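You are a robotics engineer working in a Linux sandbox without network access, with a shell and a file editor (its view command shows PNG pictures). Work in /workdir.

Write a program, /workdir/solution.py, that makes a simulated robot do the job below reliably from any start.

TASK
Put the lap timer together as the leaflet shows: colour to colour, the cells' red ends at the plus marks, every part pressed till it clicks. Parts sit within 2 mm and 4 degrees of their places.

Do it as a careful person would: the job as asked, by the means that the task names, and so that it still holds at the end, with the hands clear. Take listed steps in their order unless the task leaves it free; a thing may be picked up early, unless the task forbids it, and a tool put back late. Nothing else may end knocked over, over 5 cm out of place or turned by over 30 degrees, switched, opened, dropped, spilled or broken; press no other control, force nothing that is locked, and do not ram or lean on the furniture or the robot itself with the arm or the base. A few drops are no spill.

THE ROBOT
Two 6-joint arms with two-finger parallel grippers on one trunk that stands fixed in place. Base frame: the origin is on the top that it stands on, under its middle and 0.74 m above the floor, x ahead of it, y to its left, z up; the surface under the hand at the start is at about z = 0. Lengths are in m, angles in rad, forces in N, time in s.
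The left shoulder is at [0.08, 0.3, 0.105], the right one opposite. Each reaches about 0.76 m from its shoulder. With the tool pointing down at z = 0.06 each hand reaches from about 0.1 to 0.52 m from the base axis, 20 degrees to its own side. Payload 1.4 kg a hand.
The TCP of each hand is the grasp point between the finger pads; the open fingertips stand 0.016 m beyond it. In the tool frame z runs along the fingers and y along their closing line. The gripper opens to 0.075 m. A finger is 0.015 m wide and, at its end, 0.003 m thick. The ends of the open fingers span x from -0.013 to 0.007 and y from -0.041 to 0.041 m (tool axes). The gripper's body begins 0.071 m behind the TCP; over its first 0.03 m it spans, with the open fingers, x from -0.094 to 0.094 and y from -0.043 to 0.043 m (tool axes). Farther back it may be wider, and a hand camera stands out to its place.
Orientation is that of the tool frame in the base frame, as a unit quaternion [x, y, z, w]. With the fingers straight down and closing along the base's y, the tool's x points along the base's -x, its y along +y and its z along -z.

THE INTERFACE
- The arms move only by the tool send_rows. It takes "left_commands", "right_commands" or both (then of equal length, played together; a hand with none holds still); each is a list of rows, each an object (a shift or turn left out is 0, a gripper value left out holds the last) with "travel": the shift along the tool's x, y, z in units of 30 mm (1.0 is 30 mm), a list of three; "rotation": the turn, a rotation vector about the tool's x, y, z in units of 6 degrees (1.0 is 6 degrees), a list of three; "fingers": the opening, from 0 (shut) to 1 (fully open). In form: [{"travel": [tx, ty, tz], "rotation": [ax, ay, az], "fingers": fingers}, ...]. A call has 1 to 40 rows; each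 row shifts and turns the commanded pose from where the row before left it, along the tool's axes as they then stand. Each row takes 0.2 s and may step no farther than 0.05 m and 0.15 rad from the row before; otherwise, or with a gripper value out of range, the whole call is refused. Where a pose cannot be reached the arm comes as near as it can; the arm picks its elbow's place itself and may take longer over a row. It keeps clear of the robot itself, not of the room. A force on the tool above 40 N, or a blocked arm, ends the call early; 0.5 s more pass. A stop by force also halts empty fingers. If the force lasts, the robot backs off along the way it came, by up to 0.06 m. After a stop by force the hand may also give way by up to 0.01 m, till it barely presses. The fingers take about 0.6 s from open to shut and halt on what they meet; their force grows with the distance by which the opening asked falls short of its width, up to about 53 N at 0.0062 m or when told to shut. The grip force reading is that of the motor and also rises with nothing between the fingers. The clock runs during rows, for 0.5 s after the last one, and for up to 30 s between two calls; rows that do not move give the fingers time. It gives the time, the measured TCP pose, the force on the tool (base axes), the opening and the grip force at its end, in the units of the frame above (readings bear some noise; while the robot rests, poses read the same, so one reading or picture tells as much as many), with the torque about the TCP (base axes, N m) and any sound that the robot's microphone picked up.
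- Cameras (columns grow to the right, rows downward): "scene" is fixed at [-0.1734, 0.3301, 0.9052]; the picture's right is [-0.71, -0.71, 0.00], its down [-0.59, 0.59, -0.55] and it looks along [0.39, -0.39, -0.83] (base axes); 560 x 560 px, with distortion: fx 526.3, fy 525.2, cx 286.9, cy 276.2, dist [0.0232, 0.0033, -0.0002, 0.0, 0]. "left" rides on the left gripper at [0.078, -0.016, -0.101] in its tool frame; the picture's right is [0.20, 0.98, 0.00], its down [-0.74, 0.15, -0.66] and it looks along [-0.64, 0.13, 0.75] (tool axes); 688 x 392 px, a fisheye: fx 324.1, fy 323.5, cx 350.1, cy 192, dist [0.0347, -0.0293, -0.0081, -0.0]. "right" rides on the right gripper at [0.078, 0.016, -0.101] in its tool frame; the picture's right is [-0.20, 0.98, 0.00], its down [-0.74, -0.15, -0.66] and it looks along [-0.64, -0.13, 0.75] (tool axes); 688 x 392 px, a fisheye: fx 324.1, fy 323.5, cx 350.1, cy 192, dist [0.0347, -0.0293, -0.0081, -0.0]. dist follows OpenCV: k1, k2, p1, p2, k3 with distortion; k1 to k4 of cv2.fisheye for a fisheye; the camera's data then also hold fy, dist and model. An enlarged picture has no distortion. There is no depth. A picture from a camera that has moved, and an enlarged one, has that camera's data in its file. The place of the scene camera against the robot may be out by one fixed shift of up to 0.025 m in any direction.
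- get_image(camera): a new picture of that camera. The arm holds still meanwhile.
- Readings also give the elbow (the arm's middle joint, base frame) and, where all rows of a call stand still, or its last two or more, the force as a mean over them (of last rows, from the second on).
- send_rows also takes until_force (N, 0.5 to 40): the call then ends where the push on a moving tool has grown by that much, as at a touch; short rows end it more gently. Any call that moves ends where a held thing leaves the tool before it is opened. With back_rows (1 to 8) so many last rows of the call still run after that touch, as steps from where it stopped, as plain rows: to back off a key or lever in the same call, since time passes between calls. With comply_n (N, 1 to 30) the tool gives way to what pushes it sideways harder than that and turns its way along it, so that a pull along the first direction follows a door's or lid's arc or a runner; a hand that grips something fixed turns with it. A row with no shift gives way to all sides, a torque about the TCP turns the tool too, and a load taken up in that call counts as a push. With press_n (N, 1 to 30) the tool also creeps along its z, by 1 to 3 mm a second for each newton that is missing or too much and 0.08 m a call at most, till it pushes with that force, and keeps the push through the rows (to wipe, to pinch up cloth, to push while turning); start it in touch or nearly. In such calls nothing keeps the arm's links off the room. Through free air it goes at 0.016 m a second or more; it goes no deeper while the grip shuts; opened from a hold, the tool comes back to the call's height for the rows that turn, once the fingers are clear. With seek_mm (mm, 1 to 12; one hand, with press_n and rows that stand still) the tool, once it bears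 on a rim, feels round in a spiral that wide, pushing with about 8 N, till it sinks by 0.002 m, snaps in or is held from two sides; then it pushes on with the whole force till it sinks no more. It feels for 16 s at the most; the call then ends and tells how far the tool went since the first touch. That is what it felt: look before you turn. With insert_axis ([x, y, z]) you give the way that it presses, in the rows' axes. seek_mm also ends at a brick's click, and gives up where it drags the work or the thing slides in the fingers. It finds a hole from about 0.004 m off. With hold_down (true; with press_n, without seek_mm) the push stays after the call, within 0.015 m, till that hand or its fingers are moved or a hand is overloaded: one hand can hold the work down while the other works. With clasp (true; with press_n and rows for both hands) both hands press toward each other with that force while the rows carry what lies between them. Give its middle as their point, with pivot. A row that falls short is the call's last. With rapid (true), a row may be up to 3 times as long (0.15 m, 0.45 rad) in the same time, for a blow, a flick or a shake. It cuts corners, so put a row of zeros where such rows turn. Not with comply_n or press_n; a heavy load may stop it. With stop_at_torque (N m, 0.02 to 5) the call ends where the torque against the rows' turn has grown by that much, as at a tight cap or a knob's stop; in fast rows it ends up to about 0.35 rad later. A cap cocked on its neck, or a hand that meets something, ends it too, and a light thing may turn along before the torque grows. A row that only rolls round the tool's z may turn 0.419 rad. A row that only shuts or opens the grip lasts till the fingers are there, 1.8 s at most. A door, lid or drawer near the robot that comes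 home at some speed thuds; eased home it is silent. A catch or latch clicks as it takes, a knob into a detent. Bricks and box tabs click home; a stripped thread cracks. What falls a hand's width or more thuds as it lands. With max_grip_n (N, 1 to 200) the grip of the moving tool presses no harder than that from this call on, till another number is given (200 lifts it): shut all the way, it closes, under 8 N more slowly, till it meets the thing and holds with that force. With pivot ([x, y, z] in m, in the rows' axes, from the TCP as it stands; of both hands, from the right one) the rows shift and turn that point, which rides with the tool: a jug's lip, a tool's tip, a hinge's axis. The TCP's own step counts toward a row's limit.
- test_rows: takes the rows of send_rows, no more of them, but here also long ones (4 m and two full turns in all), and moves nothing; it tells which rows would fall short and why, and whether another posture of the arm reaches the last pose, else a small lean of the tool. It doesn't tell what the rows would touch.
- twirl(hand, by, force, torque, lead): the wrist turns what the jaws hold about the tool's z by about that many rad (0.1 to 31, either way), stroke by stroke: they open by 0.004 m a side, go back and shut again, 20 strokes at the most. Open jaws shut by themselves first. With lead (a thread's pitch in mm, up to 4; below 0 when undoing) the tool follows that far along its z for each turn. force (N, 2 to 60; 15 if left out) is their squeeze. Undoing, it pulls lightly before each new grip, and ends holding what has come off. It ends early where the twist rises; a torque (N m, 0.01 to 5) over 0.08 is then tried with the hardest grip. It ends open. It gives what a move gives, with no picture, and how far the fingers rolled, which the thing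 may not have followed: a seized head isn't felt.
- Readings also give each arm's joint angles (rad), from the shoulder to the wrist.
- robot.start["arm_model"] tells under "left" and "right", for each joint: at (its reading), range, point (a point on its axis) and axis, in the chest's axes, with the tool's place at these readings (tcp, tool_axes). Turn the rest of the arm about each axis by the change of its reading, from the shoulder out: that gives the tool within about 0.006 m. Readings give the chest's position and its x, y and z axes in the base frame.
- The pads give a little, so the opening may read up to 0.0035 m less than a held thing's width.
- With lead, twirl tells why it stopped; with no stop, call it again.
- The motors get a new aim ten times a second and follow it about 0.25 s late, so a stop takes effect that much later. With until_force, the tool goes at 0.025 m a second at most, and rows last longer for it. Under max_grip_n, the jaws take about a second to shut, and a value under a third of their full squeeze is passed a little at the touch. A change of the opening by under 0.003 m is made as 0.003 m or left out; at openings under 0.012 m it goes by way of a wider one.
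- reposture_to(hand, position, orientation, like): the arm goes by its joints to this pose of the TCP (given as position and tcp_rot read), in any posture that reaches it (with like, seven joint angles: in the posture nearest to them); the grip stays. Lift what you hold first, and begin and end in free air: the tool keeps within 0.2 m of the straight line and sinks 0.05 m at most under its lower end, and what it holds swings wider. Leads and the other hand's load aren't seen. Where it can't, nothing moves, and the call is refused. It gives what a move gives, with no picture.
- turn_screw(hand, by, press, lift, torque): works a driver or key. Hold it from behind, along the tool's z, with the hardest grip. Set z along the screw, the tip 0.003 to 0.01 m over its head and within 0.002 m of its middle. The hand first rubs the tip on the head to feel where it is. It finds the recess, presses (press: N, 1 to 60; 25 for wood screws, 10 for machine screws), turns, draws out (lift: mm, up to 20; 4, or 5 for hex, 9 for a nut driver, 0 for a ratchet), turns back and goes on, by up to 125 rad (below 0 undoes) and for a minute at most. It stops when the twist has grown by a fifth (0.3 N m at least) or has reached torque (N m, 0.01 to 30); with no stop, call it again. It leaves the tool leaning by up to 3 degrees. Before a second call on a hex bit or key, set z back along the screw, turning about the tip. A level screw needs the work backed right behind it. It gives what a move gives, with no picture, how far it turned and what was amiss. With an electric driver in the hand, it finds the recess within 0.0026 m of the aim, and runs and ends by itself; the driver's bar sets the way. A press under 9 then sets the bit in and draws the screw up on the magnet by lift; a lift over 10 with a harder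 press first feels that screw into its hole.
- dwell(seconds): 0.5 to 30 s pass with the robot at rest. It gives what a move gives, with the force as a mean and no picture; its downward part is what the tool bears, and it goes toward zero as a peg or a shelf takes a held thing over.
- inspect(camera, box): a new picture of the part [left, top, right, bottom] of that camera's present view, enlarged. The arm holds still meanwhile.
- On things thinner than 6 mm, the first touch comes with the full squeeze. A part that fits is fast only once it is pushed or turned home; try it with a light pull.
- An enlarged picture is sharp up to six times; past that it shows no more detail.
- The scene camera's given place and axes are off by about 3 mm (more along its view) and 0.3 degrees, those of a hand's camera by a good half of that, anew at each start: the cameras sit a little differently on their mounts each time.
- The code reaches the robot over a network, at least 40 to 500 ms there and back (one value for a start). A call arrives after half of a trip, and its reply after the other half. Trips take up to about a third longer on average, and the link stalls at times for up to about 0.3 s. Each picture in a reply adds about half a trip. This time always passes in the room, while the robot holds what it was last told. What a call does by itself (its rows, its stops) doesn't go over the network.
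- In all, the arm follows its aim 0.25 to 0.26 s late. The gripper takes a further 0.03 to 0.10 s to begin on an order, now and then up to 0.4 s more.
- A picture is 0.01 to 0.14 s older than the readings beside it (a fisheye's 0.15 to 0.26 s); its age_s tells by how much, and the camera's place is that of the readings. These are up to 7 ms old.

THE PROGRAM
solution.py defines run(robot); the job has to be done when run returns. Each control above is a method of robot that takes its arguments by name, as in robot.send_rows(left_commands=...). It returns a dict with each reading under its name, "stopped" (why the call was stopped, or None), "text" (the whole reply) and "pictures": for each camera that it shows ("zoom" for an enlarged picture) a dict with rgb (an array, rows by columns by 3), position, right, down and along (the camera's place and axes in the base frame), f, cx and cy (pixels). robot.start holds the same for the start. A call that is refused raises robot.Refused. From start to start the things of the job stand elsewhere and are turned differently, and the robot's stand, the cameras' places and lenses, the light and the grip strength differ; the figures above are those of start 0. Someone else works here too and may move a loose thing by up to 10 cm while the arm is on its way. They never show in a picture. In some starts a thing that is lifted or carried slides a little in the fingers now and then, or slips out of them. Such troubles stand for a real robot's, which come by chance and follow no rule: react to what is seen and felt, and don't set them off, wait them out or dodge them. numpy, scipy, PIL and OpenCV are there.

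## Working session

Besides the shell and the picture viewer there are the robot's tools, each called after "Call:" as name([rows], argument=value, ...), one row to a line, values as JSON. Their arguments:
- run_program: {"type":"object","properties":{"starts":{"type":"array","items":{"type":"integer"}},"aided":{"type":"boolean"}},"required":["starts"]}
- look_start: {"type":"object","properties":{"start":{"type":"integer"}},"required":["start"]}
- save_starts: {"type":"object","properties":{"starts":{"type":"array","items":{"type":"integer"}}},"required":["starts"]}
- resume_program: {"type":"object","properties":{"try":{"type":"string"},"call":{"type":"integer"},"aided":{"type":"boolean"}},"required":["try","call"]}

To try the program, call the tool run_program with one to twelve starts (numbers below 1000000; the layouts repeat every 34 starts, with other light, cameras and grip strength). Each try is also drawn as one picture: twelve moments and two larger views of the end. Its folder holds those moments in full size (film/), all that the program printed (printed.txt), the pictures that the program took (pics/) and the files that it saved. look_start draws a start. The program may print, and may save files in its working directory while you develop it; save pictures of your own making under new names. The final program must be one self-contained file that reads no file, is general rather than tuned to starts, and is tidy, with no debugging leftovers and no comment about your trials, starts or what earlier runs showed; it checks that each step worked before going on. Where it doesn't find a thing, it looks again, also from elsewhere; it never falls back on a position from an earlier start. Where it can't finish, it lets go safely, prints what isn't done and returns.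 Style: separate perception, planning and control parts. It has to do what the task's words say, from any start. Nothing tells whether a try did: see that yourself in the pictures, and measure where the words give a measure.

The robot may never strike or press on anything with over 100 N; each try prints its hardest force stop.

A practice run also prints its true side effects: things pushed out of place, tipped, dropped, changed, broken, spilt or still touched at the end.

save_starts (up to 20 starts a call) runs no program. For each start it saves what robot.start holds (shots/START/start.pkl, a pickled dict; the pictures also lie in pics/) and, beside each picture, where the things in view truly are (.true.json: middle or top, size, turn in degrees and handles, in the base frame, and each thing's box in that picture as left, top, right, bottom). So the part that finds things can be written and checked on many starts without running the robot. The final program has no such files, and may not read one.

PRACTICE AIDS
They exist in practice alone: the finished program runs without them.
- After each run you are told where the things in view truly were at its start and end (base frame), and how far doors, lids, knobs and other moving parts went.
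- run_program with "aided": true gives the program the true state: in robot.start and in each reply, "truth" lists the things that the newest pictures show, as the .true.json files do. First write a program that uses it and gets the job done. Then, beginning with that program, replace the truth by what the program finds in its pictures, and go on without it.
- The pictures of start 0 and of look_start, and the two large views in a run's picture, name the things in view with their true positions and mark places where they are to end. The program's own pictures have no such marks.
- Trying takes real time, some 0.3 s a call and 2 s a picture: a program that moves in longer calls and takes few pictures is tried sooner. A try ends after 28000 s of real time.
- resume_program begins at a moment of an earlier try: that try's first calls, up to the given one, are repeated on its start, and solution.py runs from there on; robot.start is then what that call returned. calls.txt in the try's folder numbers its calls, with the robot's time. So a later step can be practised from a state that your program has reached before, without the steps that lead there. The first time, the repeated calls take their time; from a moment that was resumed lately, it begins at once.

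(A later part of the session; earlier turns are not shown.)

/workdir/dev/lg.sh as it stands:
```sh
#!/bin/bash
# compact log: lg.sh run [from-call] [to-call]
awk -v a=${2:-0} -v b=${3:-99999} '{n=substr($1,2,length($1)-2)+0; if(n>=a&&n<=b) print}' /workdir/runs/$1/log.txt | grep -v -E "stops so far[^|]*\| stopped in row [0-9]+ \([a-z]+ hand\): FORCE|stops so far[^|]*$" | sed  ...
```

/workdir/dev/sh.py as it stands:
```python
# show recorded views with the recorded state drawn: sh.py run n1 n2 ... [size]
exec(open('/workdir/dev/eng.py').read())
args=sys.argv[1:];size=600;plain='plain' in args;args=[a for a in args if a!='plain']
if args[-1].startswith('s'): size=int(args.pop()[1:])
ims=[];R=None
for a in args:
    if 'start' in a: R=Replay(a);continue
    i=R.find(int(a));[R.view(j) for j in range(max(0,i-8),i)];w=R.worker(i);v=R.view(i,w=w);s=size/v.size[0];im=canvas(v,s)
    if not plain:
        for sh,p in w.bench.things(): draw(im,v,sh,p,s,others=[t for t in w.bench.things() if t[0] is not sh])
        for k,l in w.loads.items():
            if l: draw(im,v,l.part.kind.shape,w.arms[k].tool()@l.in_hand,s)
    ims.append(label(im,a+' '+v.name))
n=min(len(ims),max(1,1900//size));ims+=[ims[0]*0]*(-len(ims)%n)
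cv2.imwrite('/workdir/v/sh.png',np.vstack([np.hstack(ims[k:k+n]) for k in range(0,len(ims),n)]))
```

```bash
cd /workdir && W=160 dev/lg.sh 032_start107 395 470 | grep -v -E "timer 0|sank" | head -40
```

```text
[398] examine cell [948, 948, 948, 585, 948, 948, 585] q1.00 f0.99 [0.4 1.1 -0.9 0.1 0.3 -0.1]
[398] Trouble: nothing round the cell can be moved
[398] == cell loose t 787 cpu 170
[401] examine cell [949, 949, 951, 951, 593, 951, 594] q1.00 f0.99 [-0.1 0.2 -0.7 0.1 -0. 0.2]
[401] Trouble: nothing round the cell can be moved
[401] == cell loose t 790 cpu 171
[404] examine cell [969, 969, 970, 609, 969, 970, 608] q1.00 f0.99 [0.2 0.3 -0.7 0. -0. 0.1]
[404] Trouble: nothing round the cell can be moved
[404] == cell loose t 794 cpu 174
[407] examine cell [1125, 1121, 1126, 1125, 94, 548, 1120] q0.92 f0.93 [0.7 -0.8 1.4 1. -0.1 -0.1]
[407] take cell right cost 0.0 tool [0.32 -0.523 0.019] [0.012 -0. -1.] w 0.018 0.032
[417] in hand 826 826 q0.80 f0.90 [0.2 -0.4 -1.5 -0. -0.2 0.2]
[417] == cell held t 813 cpu 175
[420] seat cell right cost 0.0 tool [0.267 -0.234 0.034] [0.002 -0.003 -1.] w 0.018 0.032
[421] in hand 929 929 q0.83 f0.98 [0.7 0.1 -0.2 0. 0.3 0.1]
[422] off by [-3.3 -0.9 0.5 0.7 -0. -0.1]
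[424] off by [-1.2 0.2 0.4 0.2 -0. -0.1]
[432] above [-0.3 0.2 6.6 0.5 -0.3 0.1]
[433] touch [0.2 -0. 4.1 0.1 -0.2 0.1] False
[434] send_rows: heard: snap | stopped in row 4 (right hand): FORCE
[434] press 10 [0.3 -0. 0.4 0.3 0.2 0.3] True
[436] == cell loose t 836 cpu 178
[440] examine cell [953, 953, 954, 589, 954, 954, 590] q1.00 f0.99 [-0.1 -0.4 -0.7 -0. 0. -0.1]
[440] Trouble: nothing round the cell can be moved
[440] == cell loose t 843 cpu 180
[443] examine cell [950, 950, 953, 592, 953, 952, 592] q1.00 f0.99 [-0.2 0.1 -0.7 0. -0. 0.1]
[443] Trouble: nothing round the cell can be moved
[443] == cell loose t 847 cpu 183
[446] examine cell [965, 965, 966, 601, 966, 965, 602] q1.00 f0.99 [0.3 -0. -0.8 0.1 -0. -0.1]
[446] Trouble: nothing round the cell can be moved
[446] == cell loose t 851 cpu 185
[449] examine cell [310, 311, 305, 170, 309, 111, 34] q1.00 f0.98 None
[450] Trouble: the cell is not where it was seen
[450] == cell loose t 860 cpu 188
[455] found [('cell', [103.0, -238.0, 9.0])] lost []
[455] == cell loose t 873 cpu 189
[458] examine cell [1214, 1203, 1215, 1216, 1233, 684, 684] q0.92 f0.97 [2.3 0.8 -0.6 -1.1 -0.1 0.4]
[458] Trouble: nothing round the cell can be moved
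[458] == cell loose t 876 cpu 191
[461] examine cell [1203, 1203, 1209, 1209, 679, 1210, 680] q0.91 f0.97 [0.3 -0.3 -0.6 0. -0. -0.]
```

```bash
cd /workdir && for s in 114 117; do echo "-- $s"; grep -E "heard|\] +seat " runs/032_start$s/log.txt | awk '{n=substr($1,2,length($1)-2)+0; if(n>440) print}' | sed -e 's/  */ /g' -e 's/send_rows: heard: //' -e 's/ |.*//' -e 's/ cost.*//' | tr '\n' ';'; echo; done; W=120 dev/lg.sh 032_start114 560 652 | grep -E "above|touch|press|seek|heard|regrip"; echo; W=120 dev/lg.sh 032_start117 520 645 | grep -E "above|touch|press|seek|heard|regrip"; python dev/sh.py 032_start107 398 458 s500
```

```text
-- 114
[448] snap;[474] seat lid right;[483] snap;[547] seat green aerial right;[557] snap;[619] seat red aerial left;[629] snap, pop;[650] pop;[686] snap;[812] seat blue aerial right;[821] snap, pop;[823] snap;[838] pop;[839] snap;[855] pop;[856] snap;[857] pop;[859] snap;[892] pop;[893] snap;[937] seat yellow aerial right;[948] send_rows: the right tool went since the first touch: [0.0005, 0.0006, 0.0017];[949] snap;[967] snap;[968] snap;[1003] pop;[1004] snap;[1021] pop;[1022] snap;[1023] pop;[1024] snap;[1057] pop;[1058] snap;[1108] snap;[1128] seat knob right;[1137] send_rows: the right tool went since the first touch: [0.0005, -0.0011, -0.0101];
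-- 117
[470] seat processor left;[478] snap;[523] seat lid right;[533] snap;[615] seat yellow aerial left;[624] snap, pop;[625] pop;[642] snap;[677] pop;[679] snap;[696] pop;[697] snap;[757] seat green aerial left;[767] snap;[827] seat red aerial left;[836] snap, pop;[837] snap;[950] seat blue aerial left;[960] snap, pop;[961] snap;[962] pop;[963] snap;[1016] pop;[1017] snap;[1033] pop;[1034] snap;[1118] snap;[1136] seat knob left;[1145] send_rows: the left tool went since the first touch: [-0.003, 0.0017, -0.0002];[1148] snap;
[625] above [0.6 1.2 12.5 0.3 -0.2 -0.2]
[626] touch [0.8 2.2 10.4 0.5 -0.4 -0.2] False
[628] send_rows: the left tool went since the first touch: [0.0002, -0.0002, -0.0002]
[628] seek [0.9 1. -1.5 0.5 -1.4 -0.1] False
[629] send_rows: heard: snap, pop | stopped in row 4 (left hand): FORCE
[629] press 10 [2.7 2.2 -0.5 0.6 -3.3 0.] True
[630] press 16 [6.8 3.5 -1.5 1.1 -5.7 0.] True
[647] regrip [-0.3 -0.1 3. -0.1 0.1 0.1] 0.0164
[648] press 10 [1.8 -1.1 2.5 -0.4 -0.7 0.1] False
[649] press 16 [5.7 -2.7 1.1 -0.8 -3.3 0.2] False
[650] send_rows: heard: pop | stopped in row 5 (right hand): FORCE
[650] press 22 [9.4 -3.4 0.9 -1.3 -6.1 0.5] False

[529] above [0.2 0.5 23.1 0. -0. -0.]
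[530] touch [0.6 -0.2 4.3 -0.4 -0.1 -0.1] False
[532] send_rows: the right tool went since the first touch: [-0.0006, 0.0, -0.0008]
[532] seek [-2.1 1.1 2. -0.5 -0.8 0.5] False
[533] send_rows: heard: snap | stopped in row 4 (right hand): FORCE
[533] press 10 [-1. -0.1 1.7 -0.5 -1. 0.4] True
[621] above [-0.3 0.4 12.3 -0.3 -0.3 -0.1]
[622] touch [0.3 0.7 0.3 0. -0.8 -0.1] False
[623] press 10 [0.2 0.7 0.3 0. -0.8 -0.1] False
[624] send_rows: heard: snap, pop | stopped in row 4 (left hand): FORCE
[624] press 16 [1.8 1.7 0.2 0.5 -1.4 0.2] True
[625] send_rows: heard: pop | stopped in row 6 (left hand): FORCE
[625] press 22 [9. 5.9 -1.1 2.4 -5. 0.2] True
[640] regrip [0.1 -0.7 1.9 0.3 -0.3 -0.] 0.0163
[641] press 10 [1.9 0.7 2.5 1.1 -1.6 -0.1] False
[642] send_rows: heard: snap | stopped in row 5 (left hand): FORCE
[642] press 16 [1.8 0.7 -0.3 1.3 -2.5 -0.3] True
[643] press 22 [1.7 0.5 -0.4 1.6 -2.9 -0.5] True
```

View /workdir/v/sh.png

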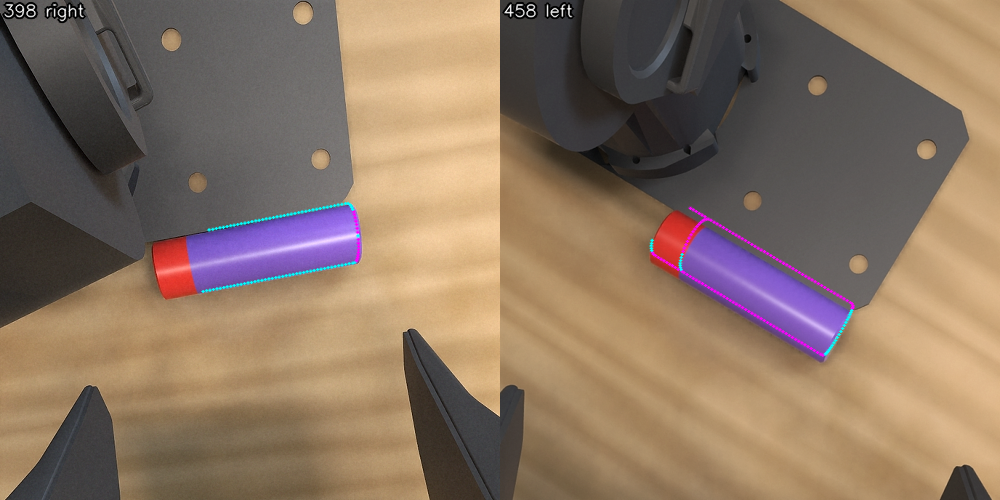

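```bash
cd /workdir && sed -n 1,116p src/c_arms.py | grep -v "^$" | head -110; W=140 dev/lg.sh 032_start107 345 396 | grep -E "take|found|Trouble|seat"
```

```text
# ======================================================================================
# The robot's own build
# ======================================================================================
MIRROR = {"left": -1, "right": 1}
UPPER_ARM, FOREARM, WRIST, MOTOR, FOREARM_BEND, MOTOR_BEND = 0.264, 0.2522, 0.0739, 0.066, -0.2403, -1.74
SHOULDER, WRIST_TO_TCP = np.array([0.02, 0, 0.105]), np.array([0.044, 0, 0.1664])
LOWEST = np.array([-2.583, -1.536, 0.035, -1.536, 0.035, -2.059])
HIGHEST = np.array([3.019, 2.059, 3.054, 1.536, 3.107, 2.059])
RESTING = np.array([0, -0.85, 1.97, 1.1, np.pi / 2, 0])
FULL_OPENING = 0.075
def foot_of(side):
    return np.array([0.06, -0.3 * MIRROR[side], 0])
def chain(side, joints):
    """In the axes of the arm's foot: shoulder, elbow, forearm's end, wrist and its motor, and the tool's pose."""
    q = np.moveaxis(joints, -1, 0)
    mirror, swing = MIRROR[side], spins(2, MIRROR[side] * q[0])
    slopes = np.stack([q[1], q[1] + q[2] + FOREARM_BEND, q[1] + q[2] + q[3], q[1] + q[2] + q[3] + MOTOR_BEND], -1)
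    steps = np.stack([np.sin(slopes), 0 * slopes, np.cos(slopes)], -1) * [[UPPER_ARM], [FOREARM], [WRIST], [MOTOR]]
    knuckles = SHOULDER + np.concatenate([0 * steps[..., :1, :], np.cumsum(steps, -2)], -2)
    knuckles = knuckles @ np.swapaxes(swing[..., :3, :3], -1, -2)
    tool = swing @ spins(1, slopes[..., 2]) @ spins(0, mirror * (q[4] - np.pi / 2)) @ spins(2, mirror * q[5])
    tool[..., :3, 3] = knuckles[..., 3, :] + tool[..., :3, :3] @ WRIST_TO_TCP
    return knuckles, tool
def unchain(side, tools):
    """The joint angles for tool poses given in the axes of the arm's foot; NaN where out of reach."""
    wrist = carry(tools, -WRIST_TO_TCP)
    swing = np.arctan2(wrist[..., 1], wrist[..., 0])
    local = spins(2, -swing) @ tools
    slope = np.arctan2(local[..., 0, 2], local[..., 2, 2]) % (2 * np.pi)
    out = np.hypot(wrist[..., 0], wrist[..., 1]) - SHOULDER[0] - WRIST * np.sin(slope)
    up = wrist[..., 2] - SHOULDER[2] - WRIST * np.cos(slope)
    cosine = (out ** 2 + up ** 2 - UPPER_ARM ** 2 - FOREARM ** 2) / (2 * UPPER_ARM * FOREARM)
    bend = np.where(np.abs(cosine) < 1, np.arccos(np.clip(cosine, -1, 1)), np.nan)
    lift = np.arctan2(out, up) - np.arctan2(FOREARM * np.sin(bend), UPPER_ARM + FOREARM * cosine)
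    mirror, elbow = MIRROR[side], bend - FOREARM_BEND
    return np.stack([mirror * swing, lift, elbow, slope - lift - elbow,
                     np.pi / 2 - mirror * np.arcsin(np.clip(local[..., 1, 2], -1, 1)),
                     mirror * np.arctan2(local[..., 1, 0], local[..., 1, 1])], -1)
class Build:
    """An arm as it truly stands: the pose of its foot, and by how much its joints' readings are off."""
    def __init__(self, side, foot, offsets):
        self.side, self.foot, self.offsets = side, foot, offsets
    def joints(self, tools):
        return unchain(self.side, inverse(self.foot) @ tools)
    def tool(self, joints):
        return self.foot @ chain(self.side, joints)[1]
    def knuckles(self, joints):
        return carry(self.foot, chain(self.side, joints)[0])
    def true_pose(self, reading):
        return self.tool(unchain(self.side, shift(-foot_of(self.side)) @ reading) + self.offsets)
    def reading(self, tools):
        return shift(foot_of(self.side)) @ chain(self.side, self.joints(tools) - self.offsets)[1]
    def slack(self, joints):
        """How far the joints are from the ends of their ranges, from a straight elbow and from a wrist
        right over the shoulder; negative when out of reach."""
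        low, high = LOWEST + np.maximum(self.offsets, 0), HIGHEST + np.minimum(self.offsets, 0)
        room = np.minimum(joints - low, high - joints)
        room[..., 2] -= 0.3
        wrist = chain(self.side, joints * [0, 1, 1, 1, 1, 1])[0][..., 3, :]
        return np.nan_to_num(np.minimum(room.min(-1), 5 * (wrist[..., 0] - 0.045)), nan=-1.0)
@functools.cache
def gripper_shape(opening):
    """The fingers as their own camera sees them."""
    half = opening / MM / 2
    outline = [(7.3, 16.3, 3.3), (-3.3, 16.3, 3.3), (8.5, -8, 8.5), (-25, -8, 8.5)]
    root = [(8.5, -8, 8.5), (-25, -8, 8.5), (10, -56, 26), (-70, -56, 26)]
    solids = [Solid("any", [(x, side * (half + k * thick), z) for x, z, thick in piece for k in (0, 1)], traced=False)
              for side in (-1, 1) for piece in (outline, root)]
    reach = max(43, half + 26)
    return Shape(solids + [block("any", (-96, 10), (-reach, reach), (-90, -54), traced=False)])
def bar(start, end, radius):
    """A shape and its pose that stand for a round bar between two points."""
    axis = end - start
    return (Shape([rod("any", radius / MM, (-radius / MM, (length(axis) + radius) / MM), traced=False)]),
            pose_of(frame_from(axis, X + 0.3 * Y), start))
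def arm_bars(build, joints):
    """The arm's links and its hand as bars: start, end and radius."""
    shoulder, elbow, forearm_end, wrist, motor = build.knuckles(joints)
    hand = [((-44, 0, -166), (-44, 0, -90), 45), ((0, 0, -112), (92, 16 * MIRROR[build.side], -112), 22),
            ((-44, -35, -72), (-44, 35, -72), 58), ((-10, -40, -20), (-10, 40, -20), 38)]
    return ([(foot_of(build.side), shoulder, 0.046), (shoulder, elbow, 0.045), (elbow, forearm_end, 0.05),
             (forearm_end, wrist, 0.05), (wrist, motor, 0.038)]
            + [(*carry(build.tool(joints), np.array([a, b]) * MM), radius * MM) for a, b, radius in hand])
def stands(height):
    """The foot of the camera's post, and the plates of the arms as blocks of this height (mm)."""
    plate = Shape([block("any", (-37, 37), (-104, 104), (0, height), traced=False)])
    socket = Shape([rod("any", 52, (0, 44), traced=False), rod("any", 37, (44, 82), traced=False)])
    return [(socket, np.eye(4))] + [(plate, shift(foot_of(side))) for side in MIRROR]
POST = [(0 * Z, 0.06 * Z, 0.036), (np.array([0.01, 0, 0.06]), np.array([-0.133, 0, 0.47]), 0.024)]
PLATES, STANDS = stands(4), stands(62)  # as they look, and the room over them that no hand may enter
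[349] take cell right cost 0.1 tool [0.2 -0.383 0.02] [0.042 0. -0.999] w 0.018 0.032
[361] Trouble: the right arm was stopped: stopped in row 10 (right hand): the held thing left the tool
[369] found [('cell', [105.0, -236.0, 10.0])] lost []
[378] take green aerial right cost 2.4 tool [0.124 -0.111 0.019] [-0.023 -0. -1.] w 0.018 0.032
```

```bash
cd /workdir && head -c 1800 dev/t_self2.py; grep -h "test_rows" runs/032_start116/log.txt runs/032_start104/log.txt | cut -c1-260 | head -4; W=140 dev/lg.sh 032_start116 378 400 | grep -E "take"; W=140 dev/lg.sh 032_start104 370 395 | grep -E "take"; ls runs/032_start107/ck | sort -n | tail -14 | tr '\n' ' '
```

```text
from eng import *
import re
from scipy.optimize import minimize
D=pickle.load(open('/workdir/runs/010_start9/self.pkl','rb'))
B={s:Build(s,shift(foot_of(s)),np.zeros(6)) for s in MIRROR}
home=np.array([0,.436,1.26,1.44,1.57,0])
K=[];TT=[];Yy=[];SG=[]
for h,q0,q,txt in D:
    txt=txt if isinstance(txt,str) else txt["text"]
    J=np.array([q0+(q-q0)*i/12 for i in range(1,13)]);T=B[h].tool(J);kn=B[h].knuckles(J)
    m=re.search(r'fall short: row (\d+)[^(]*\(([^)]*)',txt);k=int(m.group(1))-1 if m else 12
    for i in range(max(0,k-4),min(k+1,12)): K.append(kn[i]);TT.append(T[i]);Yy.append(i==k);SG.append(MIRROR[h])
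K=np.array(K);TT=np.array(TT);Yy=np.array(Yy);SG=np.array(SG)
balls=np.array([(0,30,5),(0,-30,5),(-15,35,-25),(-15,-35,-25),(89,16,-112),(45,0,-112),(-78,40,-72),(-78,-40,-72),(-5,40,-72),(-5,-40,-72),(-44,0,-110)])*MM
H=np.array([carry(T,balls*[1,s,1]) for T,s in zip(TT,SG)])
own=np.array([[.06,-.3*s,0] for s in SG])[:,None];oth=own*[1,-1,1]
names=['col','upper','fore','post','foot','ocol','plate','oplate']
def box(P,c):
    d=np.maximum(np.abs(P-c)-[.037,.102,.004],0);return np.linalg.norm(d,axis=-1)
Dm=np.stack([gaps_to_segment(H,own,K[:,:1]),gaps_to_segment(H,K[:,:1],K[:,1:2]),gaps_to_segment(H,K[:,1:2],K[:,2:3]),gaps_to_segment(H,POST[0],POST[1]),gaps_to_segment(H,0*Z,.06*Z),gaps_to_segment(H,oth,oth+.105*Z),box(H,own),box(H,oth)],-1)*1e3
gi=[0,0,1,1,2,3,4,4,5,5,6]
p0=np.array([15,20,24,18,25,25,42, 45,40,35,25,40,45,0,0.])
def gap(p): return (Dm-p[:7][gi][None,:,None]-p[7:][None,None]).reshape(len(H),-1)
def loss(p):
    g=gap(p).min(1);z=np.where(Yy,g,-g)/4
    return np.sum(np.minimum(np.logaddexp(0,z),2+.1*z.clip(0)))+np.sum(((p-p0)/12)**2)/2
r=minimize(loss,p0,method='Powell');p=r.x;print(loss(p0),r.fun,p.round())
G=gap(p);g=G.min(1);w=G.argmin(1)
print[384]    test_rows: right hand would fall short: row 6.. (row 6: the arm would meet the robot's body; short by 0.004 m and 0.0 rad; another posture of the arm reaches the last pose)
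[389]    test_rows: right hand would fall short: row 6.. (row 6: the arm would meet the robot's body; short by 0.004 m and 0.0 rad; no clear posture reaches the last pose from here; it does with the tool turned by [0.087
[395]    test_rows: right hand would fall short: row 5.. (row 5: the arm would meet the robot's body; short by 0.004 m and 0.0 rad; no clear posture reaches the last pose from here; it does with the tool turned by [-0.24
[378]    test_rows: left hand would fall short: row 11, 12 (row 11: the arm would meet the robot's body; short by 0.005 m and 0.0 rad; no clear posture reaches the last pose from here; it does with the tool turned by [0.
[382] take cell right cost 0.3 tool [0.168 -0.322 0.024] [0.045 -0. -0.999] w 0.018 0.032
[387] take cell right cost 0.6 tool [0.168 -0.325 0.024] [0.034 0. -0.999] w 0.018 0.032
[393] take cell right cost 1.3 tool [0.161 -0.34 0.025] [-0.134 0. -0.991] w 0.018 0.032
[398] take cell right cost 0.5 tool [0.166 -0.326 0.023] [0.391 0. -0.92] w 0.018 0.032
[376] take cell left cost 2.8 tool [0.057 -0.071 0.02] [0.024 -0. -1.] w 0.018 0.032
[382] take cell left cost 3.0 tool [0.056 -0.088 0.02] [-0.152 0. -0.988] w 0.018 0.032
[390] take cell right cost 4.1 tool [0.056 -0.096 0.02] [-0.24 0. -0.971] w 0.018 0.032
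394.pkl 398.pkl 401.pkl 404.pkl 417.pkl 436.pkl 440.pkl 443.pkl 446.pkl 450.pkl 455.pkl 458.pkl 461.pkl 464.pkl 
```

```bash
cd /workdir && wc -l src/*.py && cat dev/opts.py && cat src/z_job.py
```

```text
   335 src/a_geometry.py
   177 src/b_things.py
   116 src/c_arms.py
   279 src/d_vision.py
   236 src/e_finding.py
    55 src/f_calibration.py
    76 src/g_bench.py
   227 src/h_space.py
   220 src/i_routes.py
   149 src/k_control.py
   153 src/m_worker.py
   167 src/n_survey.py
   391 src/p_handling.py
    79 src/z_job.py
  2660 total
STOP=lambda job,part: job.worker.link.readings['time_s']>3000


# ======================================================================================
# The job
# ======================================================================================

class Job:
    PATIENCE = 12  # troubles with one part

    def __init__(self, robot):
        self.bench = Bench()
        self.worker = Worker(robot, self.bench)
        self.survey = Survey(self.worker)
        self.handler = Handler(self.worker, self.survey)

    def assemble(self):
        for step in self.bench.steps:
            while waiting := [part for part in step if part.state != "seated"]:
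                part = min(waiting, key=lambda p: (p.state == "loose", p.troubles // 4, self.handler.ease(p, waiting)))
                mark = len(self.worker.link.catches)
                self.fit(part)
                if -1 in self.worker.link.catches[mark:]:
                    self.handler.secure([part, part])
            self.handler.secure(self.bench.mounted())

    def fit(self, part):
        """Work on a part till it is seated, or lies loose after some troubles."""
        limit = part.troubles + 4
        for tools in self.worker.barred.values():
            tools.clear()
        while part.state != "seated" and (part.troubles < limit or part.state != "loose"):
            try:
                self.advance(part)
            except SETBACKS as trouble:
                print("Trouble:", trouble if isinstance(trouble, Trouble) else __import__("traceback").format_exc()[-900:])  #D
                part.troubles += 1
                with contextlib.suppress(*SETBACKS):
                    self.handler.recover()
                if part.troubles >= self.PATIENCE:
                    raise

    def advance(self, part):
        """Do the next thing toward seating a part."""
        for side, load in self.worker.loads.items():
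            if load:
                return self.handler.deliver(side, aside=load.part is not part)
        if part.state == "placed":
            return self.handler.press(part)
        if part.pose is None:
            return self.survey.search(part)
        try:
            return self.handler.take(part)
        except Blocked:
            return self.handler.clear_round(part)

    def leave(self):
        """Put down what is held, and take the hands well away."""
        for side, load in self.worker.loads.items():
            with contextlib.suppress(*SETBACKS):
                if load:
                    self.handler.deliver(side, aside=True)
            with contextlib.suppress(*SETBACKS):
                if self.worker.loads[side]:
                    self.handler.put_down_here(side)
                self.worker.rest([side])


def run(robot):
    job = Job(robot)
    try:
        job.survey.begin()
        job.assemble()
    except SETBACKS as trouble:
        print(f"Stopped because {trouble}.")
    job.leave()
    undone = [part.kind.name for part in job.bench.parts if part.state != "seated"]
    if job.handler.undone():
        undone.append("a catch that came undone")
    print(f"Not done: {', '.join(undone)}." if undone else "Done: every part has clicked home.")
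```

```bash
cd /workdir && cat src/p_handling.py
```

```text
# ======================================================================================
# Handling the parts
# ======================================================================================

class Blocked(Trouble):
    """No grip can take a part where it lies."""


class Handler:
    """Takes parts, sets them down, and seats them."""

    TOUCH, GRIP_PRESSES, TIP_PRESSES = 6, (10, 16, 22), (10, 18, 28)  # N
    LEAD = 0.012  # how far over its entry a part is lined up
    STEADINESS = 40  # by how much a sighting must be better for it to be believed that a part has slipped

    def __init__(self, worker, survey):
        self.worker, self.survey, self.bench = worker, survey, worker.bench
        self.catches = worker.link.catches
        self.mark = 0  # how many of these sounds came before the work at the present seat

    def spaces(self, *left_out, added=()):
        terrain = Terrain([*self.bench.things(*left_out), *STANDS, *added], self.bench.table)
        return [self.worker.space(side, terrain) for side in MIRROR]

    def route(self, part, aside=False, *left_out):
        return Route(self.spaces(part, *left_out), self.bench, part, None if aside else self.bench.base @ part.seat)

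    def ease(self, part, rivals):
        """How many ways there will be to take a part once its rivals are seated; infinite if there is none now."""
        if part.pose is None:
            return -1
        seated = [(rival.kind.shape, self.bench.base @ rival.seat) for rival in rivals if rival is not part]
        now, later = (Route(self.spaces(part, added=added), self.bench, part, None).choices(part.pose)
                      for added in ([], seated))
        return later if now else np.inf

    def approach(self, moves, height, taking=False):
        """Bring the hand over the first of these moves that it can get to, and bar those that it can't.

        For taking, the fingers are opened wide if there is room, so that the camera sees past them."""
        barred = self.worker.barred
        open_moves = (move for move in moves if not any(alike(move.tool, tool) for tool in barred[move.side]))
        for move in itertools.islice(open_moves, 10):
            openings = (FULL_OPENING, move.opening) if taking else [move.width]
            if any(self.hover(move, height, opening) for opening in openings) and (taking or self.can_descend(move)):
                return move
            barred[move.side].append(move.tool)
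        raise NoWay("the hand can't be brought there")

    def hover(self, move, height, opening):
        worker, side = self.worker, move.side
        tool = worker.space(side).clear_above(move.tool, height, opening, worker.load_probes(side))
        with contextlib.suppress(NoWay):
            if tool is not None:
                worker.go(side, worker.arms[side].build.joints(tool), None if worker.loads[side] else opening)
                return True
        return False

    def can_descend(self, move):
        arm = self.worker.arms[move.side]
        return arm.can_follow(arm.line_to(move.tool))

    def withdraw(self, side, height=HOVER):
        arm = self.worker.arms[side]
        arm.aim = arm.reading()
        arm.slide(raised(arm.tool(), height), speed=0.3)

    def recover(self):
        """After a trouble: note what has left the fingers, and get the hands up and clear."""
        for side, arm in self.worker.arms.items():
            load = self.worker.loads[side]
            if load:
                arm.aim = arm.reading()
                arm.play([arm.aim] * 3)
            if load and arm.width() < load.width - 0.006:
                load.part.pose, self.worker.loads[side] = arm.tool() @ load.in_hand, None
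                self.survey.lose(load.part)
            if not self.worker.space(side).is_clear(arm.tool(), round(arm.width(), 3), self.worker.load_probes(side)):
                self.withdraw(side, 0.03)

    def clear_round(self, part):
        """Move one of a part's neighbours out of the way, best one that alone keeps the fingers from it."""
        def distance(other):
            return length(carry(other.pose, other.kind.shape.middle) - part.pose[:3, 3]) - other.kind.shape.radius

        near = [other for other in self.bench.parts if other is not part and other.state == "loose"
                and other.pose is not None and distance(other) < 0.08]
        for other in sorted(near, key=lambda o: (not self.route(part, False, o).takings(part.pose), distance(o))):
            try:
                return self.deliver(self.take(other, aside=True), aside=True)
            except Blocked:
                continue
        raise Trouble(f"nothing round the {part.kind.name} can be moved")

    def take(self, part, aside=False):
        """Grip a loose part, lift it and see how it sits in the fingers; tells which hand has it."""
        move = self.hover_over(part, aside)
        part.takings += 1
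        if part.takings % 6 == 0:
            raise Trouble(f"the {part.kind.name} has been taken up again and again")
        arm = self.worker.arms[move.side]
        print("   take", part.kind.name, move.side, "cost %.1f" % move.cost, "tool", move.tool[:3, 3], move.tool[2, :3], "w", round(move.width, 4), round(move.opening, 4))  #D
        arm.fingers(move.opening)
        if not self.can_descend(move):
            self.worker.barred[move.side].append(move.tool)
            raise NoWay(f"the hand can't go down to the {part.kind.name}")
        arm.slide(raised(move.tool, HOVER))
        arm.close_in(over(move.tool, (0.04, 0.032, 0.026)))
        arm.sink(0.026, self.TOUCH + 2)
        short = arm.tool()[2, 3] - move.tool[2, 3]
        sank = (difference(arm.tool(), move.tool) / np.repeat([MM, DEG], 3)).round(1)  #D
        if short < 0.006:
            arm.fingers(0)
        print("   sank", sank, "width", arm.width())  #D
        if short >= 0.006 or not -0.005 < arm.width() - move.width < 0.003:
            arm.fingers(move.opening)
            self.withdraw(move.side)
            raise Trouble(f"the fingers did not get round the {part.kind.name}")
        in_hand = inverse(arm.tool()) @ move.pose
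        in_hand[1, 3] -= carry(in_hand @ inverse(move.pose) @ move.tool, PINCH)[1]
        self.worker.loads[move.side], part.state = Load(part, in_hand, move.width), "held"
        self.withdraw(move.side, 0.035)
        self.look_in_hand(move.side)
        return move.side

    def hover_over(self, part, aside):
        """Get a hand over a loose part, and a fresh look at it; the move that takes it from there."""
        move = side = None
        for _ in range(6):
            moves = self.route(part, aside).takings(part.pose, move)
            if moves and move and moves[0].resembles(move):
                return moves[0]
            if moves:
                move = self.approach(moves, HOVER, taking=True)
                side = move.side
            elif side is None:
                side = self.worker.face(part.pose[:3, 3], 0.1 + part.kind.shape.radius * 1.5)
            else:
                raise Blocked(f"no grip can take the {part.kind.name} where it lies")
            if not self.survey.examine(side, part):
                break
        raise Trouble(f"the {part.kind.name} is not where it was seen")

    def look_in_hand(self, side):
        """Find anew how the part sits in the fingers."""
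        arm, load = self.worker.arms[side], self.worker.loads[side]
        kind, tool = load.part.kind, arm.tool()
        pose, pinch = tool @ load.in_hand, carry(tool, PINCH)
        view = self.worker.view(side, carry(pose, kind.shape.middle), kind.shape.radius + 0.015)

        def sight(angle, slip, play=3, swing=10):
            guess = spin_about(pinch, angle * DEG * tool[:3, 1]) @ shift(tool[:3, :3] @ slip) @ pose
            belief = stiffness((play, min(play, 2), play), (1.5, swing, 1.5), tool[:3, :3], pinch - guess[:3, 3])
            sighting = Sighting(view, kind, guess, [], belief, 0.004)
            if tool[:3, 1] @ sighting.fit.covariance[3:, 3:] @ tool[:3, 1] > (3.5 * DEG) ** 2:
                sighting.merit = -np.inf  # seen end on, the part doesn't tell how it has swung
            return sighting

        steady = sight(0, 0 * X, 1.2, 2)
        steady.merit += self.STEADINESS
        best = max(steady, *(sight(angle, 0 * X) for angle in (0, -12, 12)), key=lambda sighting: sighting.merit)
        if best.fit.quality < 0.55 or best.fill < 0.7:
            slips = itertools.product((0, -15, 15, -35, 35, -60, 60), 0.007 * np.array([0 * X, X, -X, Z, 2 * Z]))
            best = max(best, *(sight(*slip) for slip in slips), key=lambda sighting: sighting.merit)
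        print("   in hand", round(best.merit), round(steady.merit), "q%.2f f%.2f" % (best.fit.quality, best.fill), (difference(inverse(tool) @ best.pose, load.in_hand) / np.repeat([MM, DEG], 3)).round(1))  #D
        load.sure = best.fit.quality > 0.45 and best.fill > 0.55
        if load.sure:
            load.in_hand = inverse(tool) @ best.pose

    def deliver(self, side, aside=False):
        """Seat the held part if its grip allows that, else set it down for a better one."""
        load = self.worker.loads[side]
        route, grip = self.route(load.part, aside), inverse(load.in_hand)
        seatings = route.seatings(side, grip, load.width)
        if not seatings:  # what is only just within reach isn't to be planned again
            self.worker.barred[side] += route.near_misses(side, grip, load.width)
        seatings = seatings if load.sure and load.tries < 3 else []
        load.tries += 1
        if load.tries > 6:
            return self.put_down_here(side)
        try:
            timer = self.peek(seatings[0]) if seatings and load.part.kind is LID else None
            move = self.approach(seatings, load.part.kind.entry + self.LEAD)
        except NoWay:
            leavings = self.route(load.part, aside).leavings(side, grip, load.width)
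            return self.set_down(self.approach(leavings, 0.025))
        return self.seat(move, timer)

    def set_down(self, move):
        arm, load = self.worker.arms[move.side], self.worker.loads[move.side]
        print("   set down", move.side, "cost %.1f" % move.cost, "tool", move.tool[:3, 3], move.tool[2, :3], "up", move.pose[2, :3])  #D
        lowest = carry(arm.tool() @ load.in_hand, load.part.kind.shape.points)[:, 2].min()
        arm.sink(lowest + 0.008, self.TOUCH)
        self.let_go(move.side, move.opening, move.pose, "loose")

    def put_down_here(self, side):
        arm, load = self.worker.arms[side], self.worker.loads[side]
        arm.sink(arm.tool()[2, 3], self.TOUCH)
        self.let_go(side, load.width + 0.01, arm.tool() @ load.in_hand, "loose")

    def let_go(self, side, opening, pose, state):
        arm, part = self.worker.arms[side], self.worker.loads[side].part
        arm.fingers(opening)
        self.worker.loads[side], part.pose, part.state = None, pose, state
        self.withdraw(side)

    def sight_timer(self, side, point, radius):
        """The timer's pose as a hand's camera sees it round a point."""
        load = self.worker.loads[side]
        held = [(load.part.kind.shape, self.worker.arms[side].tool() @ load.in_hand)] if load else []
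        timer = self.survey.sight_timer(self.worker.view(side, point, radius), held)
        if timer is None:
            self.survey.find_timer(side)
            raise Trouble("the timer can't be made out where it stood")
        return timer

    def peek(self, move):
        """With the lid held to one side, look at the base that it will hide; the timer's pose."""
        side, base = move.side, self.bench.base
        offsets = np.array(list(itertools.product(spaced(-0.16, 0.16, 0.04), spaced(-0.2, 0.2, 0.025), (0.06, 0.1))))
        tools = np.array([shift(base[:3, :3] @ offset) for offset in offsets]) @ move.tool
        shares = self.worker.shares_in_view(side, tools, carry(base, BOARD_SPOTS))
        costs = (self.worker.space(side).stance_costs(tools, move.width, self.worker.load_probes(side))
                 + 12 * np.linalg.norm(offsets, axis=1) - 4 * np.minimum(shares, 0.55))
        try:
            self.approach([Move(side, tools[i], move.pose, move.width, move.opening, costs[i])
                           for i, in cheapest(np.where(shares > 0.35, costs, np.inf))], 0)
        except NoWay:
            return base
        self.worker.barred[side].append(self.worker.arms[side].tool())
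        return self.sight_timer(side, base[:3, 3], 0.13)

    def line_up(self, side, timer):
        """Bring the held part right over its seat; the tool's pose at which it will be seated.

        The timer is sighted anew each time round, unless its pose is given."""
        arm, load = self.worker.arms[side], self.worker.loads[side]
        part, height = load.part, load.part.kind.entry + self.LEAD
        self.look_in_hand(side)
        if not load.sure:
            raise Trouble(f"the {part.kind.name} can't be made out in the fingers")
        for _ in range(5):
            held = arm.tool() @ load.in_hand
            seen = self.sight_timer(side, (self.bench.base @ part.seat)[:3, 3], 0.08) if timer is None else timer
            seat = seen @ part.seat
            if part.kind.round:
                seat = seat @ spins(2, heading((seat[:3, :3].T @ held[:3, :3])[:, 0]))
            goal, error = seat @ inverse(load.in_hand), difference(held, raised(seat, height))
            print("   off by", (error / np.repeat([MM, DEG], 3)).round(1))  #D
            beside = length(error[:2]) > 0.003 or length(error[3:]) > 3 * DEG
            if not beside and error[2] < 0.01:
                return goal
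            arm.close_in(over(goal, [height + (max(error[2], 0) if beside else 0)]))
        raise Trouble(f"the {part.kind.name} can't be lined up with its seat")

    def seat(self, move, timer):
        side = move.side
        arm, part = self.worker.arms[side], self.worker.loads[side].part
        print("   seat", part.kind.name, side, "cost %.1f" % move.cost, "tool", move.tool[:3, 3], move.tool[2, :3], "w", round(move.width, 4), round(move.opening, 4))  #D
        goal, self.mark = self.line_up(side, timer), len(self.catches)
        try:
            self.insert(side, goal)
        except Trouble:
            if not self.clicked():
                raise
        self.push_home(arm, goal, self.GRIP_PRESSES)
        part.presses = 0
        self.let_go(side, move.opening, self.bench.base @ part.seat, "placed")
        part.state = "seated" if self.clicked() else "placed"

    def insert(self, side, goal):
        """Lower the held part till it is well into its seat."""
        arm, load = self.worker.arms[side], self.worker.loads[side]
        kind = load.part.kind

        def height():
            return 0 if self.clicked() else arm.tool()[2, 3] - goal[2, 3]

        if kind is CELL:
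            arm.close_in(end_first(goal, goal @ load.in_hand))
        else:
            arm.close_in(over(goal, kind.entry + np.array([0.009, 0.006, 0.004, 0.002])))
        print("   above", (difference(arm.tool(), goal) / np.repeat([MM, DEG], 3)).round(1))  #D
        arm.sink(height() + 0.006, self.TOUCH)
        print("   touch", (difference(arm.tool(), goal) / np.repeat([MM, DEG], 3)).round(1), self.clicked())  #D
        if height() > kind.catch:  #D
            self.worker.view(side, carry(goal @ load.in_hand, kind.shape.middle), kind.shape.radius + 0.02)  #D
        if height() > kind.catch and kind is not CELL:
            arm.feel_for_hole()
            print("   seek", (difference(arm.tool(), goal) / np.repeat([MM, DEG], 3)).round(1), self.clicked())  #D
        if height() > kind.catch + 1.5 * MM:
            raise Trouble(f"the {kind.name} did not go into its seat")

    def clicked(self):
        return 1 in self.catches[self.mark:]

    def undone(self):
        """Whether a catch that was heard to come undone has not been heard to take again."""
        return -1 in self.catches and sum(self.catches) < sum(part.state != "loose" for part in self.bench.parts)

    def push_home(self, arm, goal, forces):
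        """Push ever harder till all catches hold, unless the tool gets too low or too far aside to bear on the part."""
        for force in forces:
            off = (arm.tool() - goal)[:3, 3]
            if (self.undone() or not self.clicked()) and off[2] > -0.004 and length(off[:2]) < 0.007:
                arm.sink(0.03, force)
                print("   press", force, (difference(arm.tool(), goal) / np.repeat([MM, DEG], 3)).round(1), self.clicked())  #D

    def press(self, part):
        """Press a part that has not clicked; from the second time on, only if it is seen to sit right."""
        part.presses += 1
        if not self.clicked():
            if part.presses > 1:
                self.check_seat(part)
            self.push(part)
        if not self.clicked():
            raise Trouble(f"the {part.kind.name} does not click")
        part.state = "seated"

    def check_seat(self, part):
        seat = self.bench.base @ part.seat
        side = self.worker.face(carry(seat, part.kind.button), 0.1 + part.kind.shape.radius * 1.5)
        if not self.survey.examine(side, part):
            raise Trouble(f"the {part.kind.name} is not on its seat")
        error = difference(part.pose, seat)
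        skew = angle_between(part.pose[:3, 2], seat[:3, 2]) if part.kind.round else length(error[3:])
        if length(error[:2]) > 0.005 or skew > (4 if part.kind is LID else 9) * DEG or part.presses > 3:
            part.state = "loose"
            raise Trouble(f"the {part.kind.name} has to be taken off and seated anew")
        part.pose = seat

    def push(self, part):
        """An aerial is so tall that a fingertip would cock it, so it is pushed in the grip."""
        return self.push_in_grip(part) if part.kind in AERIALS.values() else self.prod(part)

    def push_in_grip(self, part):
        route = self.route(part)
        moves = [move for side in MIRROR for grip in part.kind.grips if grip.seats
                 for move in route.seatings(side, grip.pose, grip.width)]
        move = self.approach(sorted(moves, key=lambda move: move.cost), 0.03, taking=True)
        arm, goal = self.worker.arms[move.side], self.aim_at(move, part)
        arm.fingers(move.opening)
        arm.close_in(over(goal, (0.034, 0.03, 0.026)))
        arm.sink(0.02, self.TOUCH + 2)
        try:
            if arm.tool()[2, 3] - goal[2, 3] < 0.012:
                arm.close_in(over(goal, (0.004, 0.003, 0.002)))
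                arm.fingers(0)
                print("   regrip", (difference(arm.tool(), goal) / np.repeat([MM, DEG], 3)).round(1), arm.width())  #D
                self.push_home(arm, goal, self.GRIP_PRESSES)
        finally:
            arm.fingers(move.opening)
        self.withdraw(move.side)

    def aim_at(self, move, part):
        """The pose of a move at a mounted part, set right by a look at the timer. The next push is to use another."""
        self.worker.barred[move.side].append(move.tool)
        timer = self.sight_timer(move.side, carry(self.bench.base @ part.seat, part.kind.button), 0.08)
        return timer @ inverse(self.bench.base) @ move.tool

    def prod(self, part):
        """Push a part with the shut fingertips, if they find it at about the height of its seat."""
        point, above = carry(self.bench.base @ part.seat, part.kind.button), 3 * MM
        frames = (spins(2, evenly(24))[:, None] @ spins(1, np.array([-24, -12, 0, 12, 24]) * DEG)).reshape(-1, 4, 4)
        tools = shift(point + above * Z) @ spin(np.pi * X) @ frames @ shift(-FINGERTIP)
        costs = np.array([hold_costs(space, tools, np.zeros(len(tools)))[0] for space in self.spaces()])
        moves = [Move(list(MIRROR)[a], tools[t], part.pose, 0, 0, costs[a, t]) for a, t in cheapest(costs)]
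        move = self.approach(moves, 0.03)
        arm, goal = self.worker.arms[move.side], raised(self.aim_at(move, part), -above)
        arm.close_in(over(goal, (0.028, 0.023, 0.02)))
        arm.sink(0.026, self.TOUCH)
        print("   prod touch", (difference(arm.tool(), goal) / np.repeat([MM, DEG], 3)).round(1), self.clicked())  #D
        if arm.tool()[2, 3] - goal[2, 3] < part.kind.catch + 3 * MM:
            self.push_home(arm, goal, self.TIP_PRESSES)
        self.withdraw(move.side)

    def secure(self, parts):
        """As long as a catch is undone, press the parts again that can be got at, the last one first.

        A push that itself undoes a catch is repeated at once."""
        covered = next((number for number, part in enumerate(parts) if part.kind is LID), 0)
        for part in 2 * parts[covered:][::-1]:
            self.mark = len(self.catches)
            for _ in range(4):
                if part.state == "seated" and self.undone():
                    with contextlib.suppress(*SETBACKS):
                        self.push(part)
                if sum(self.catches[self.mark:]) >= 0:
                    break
```

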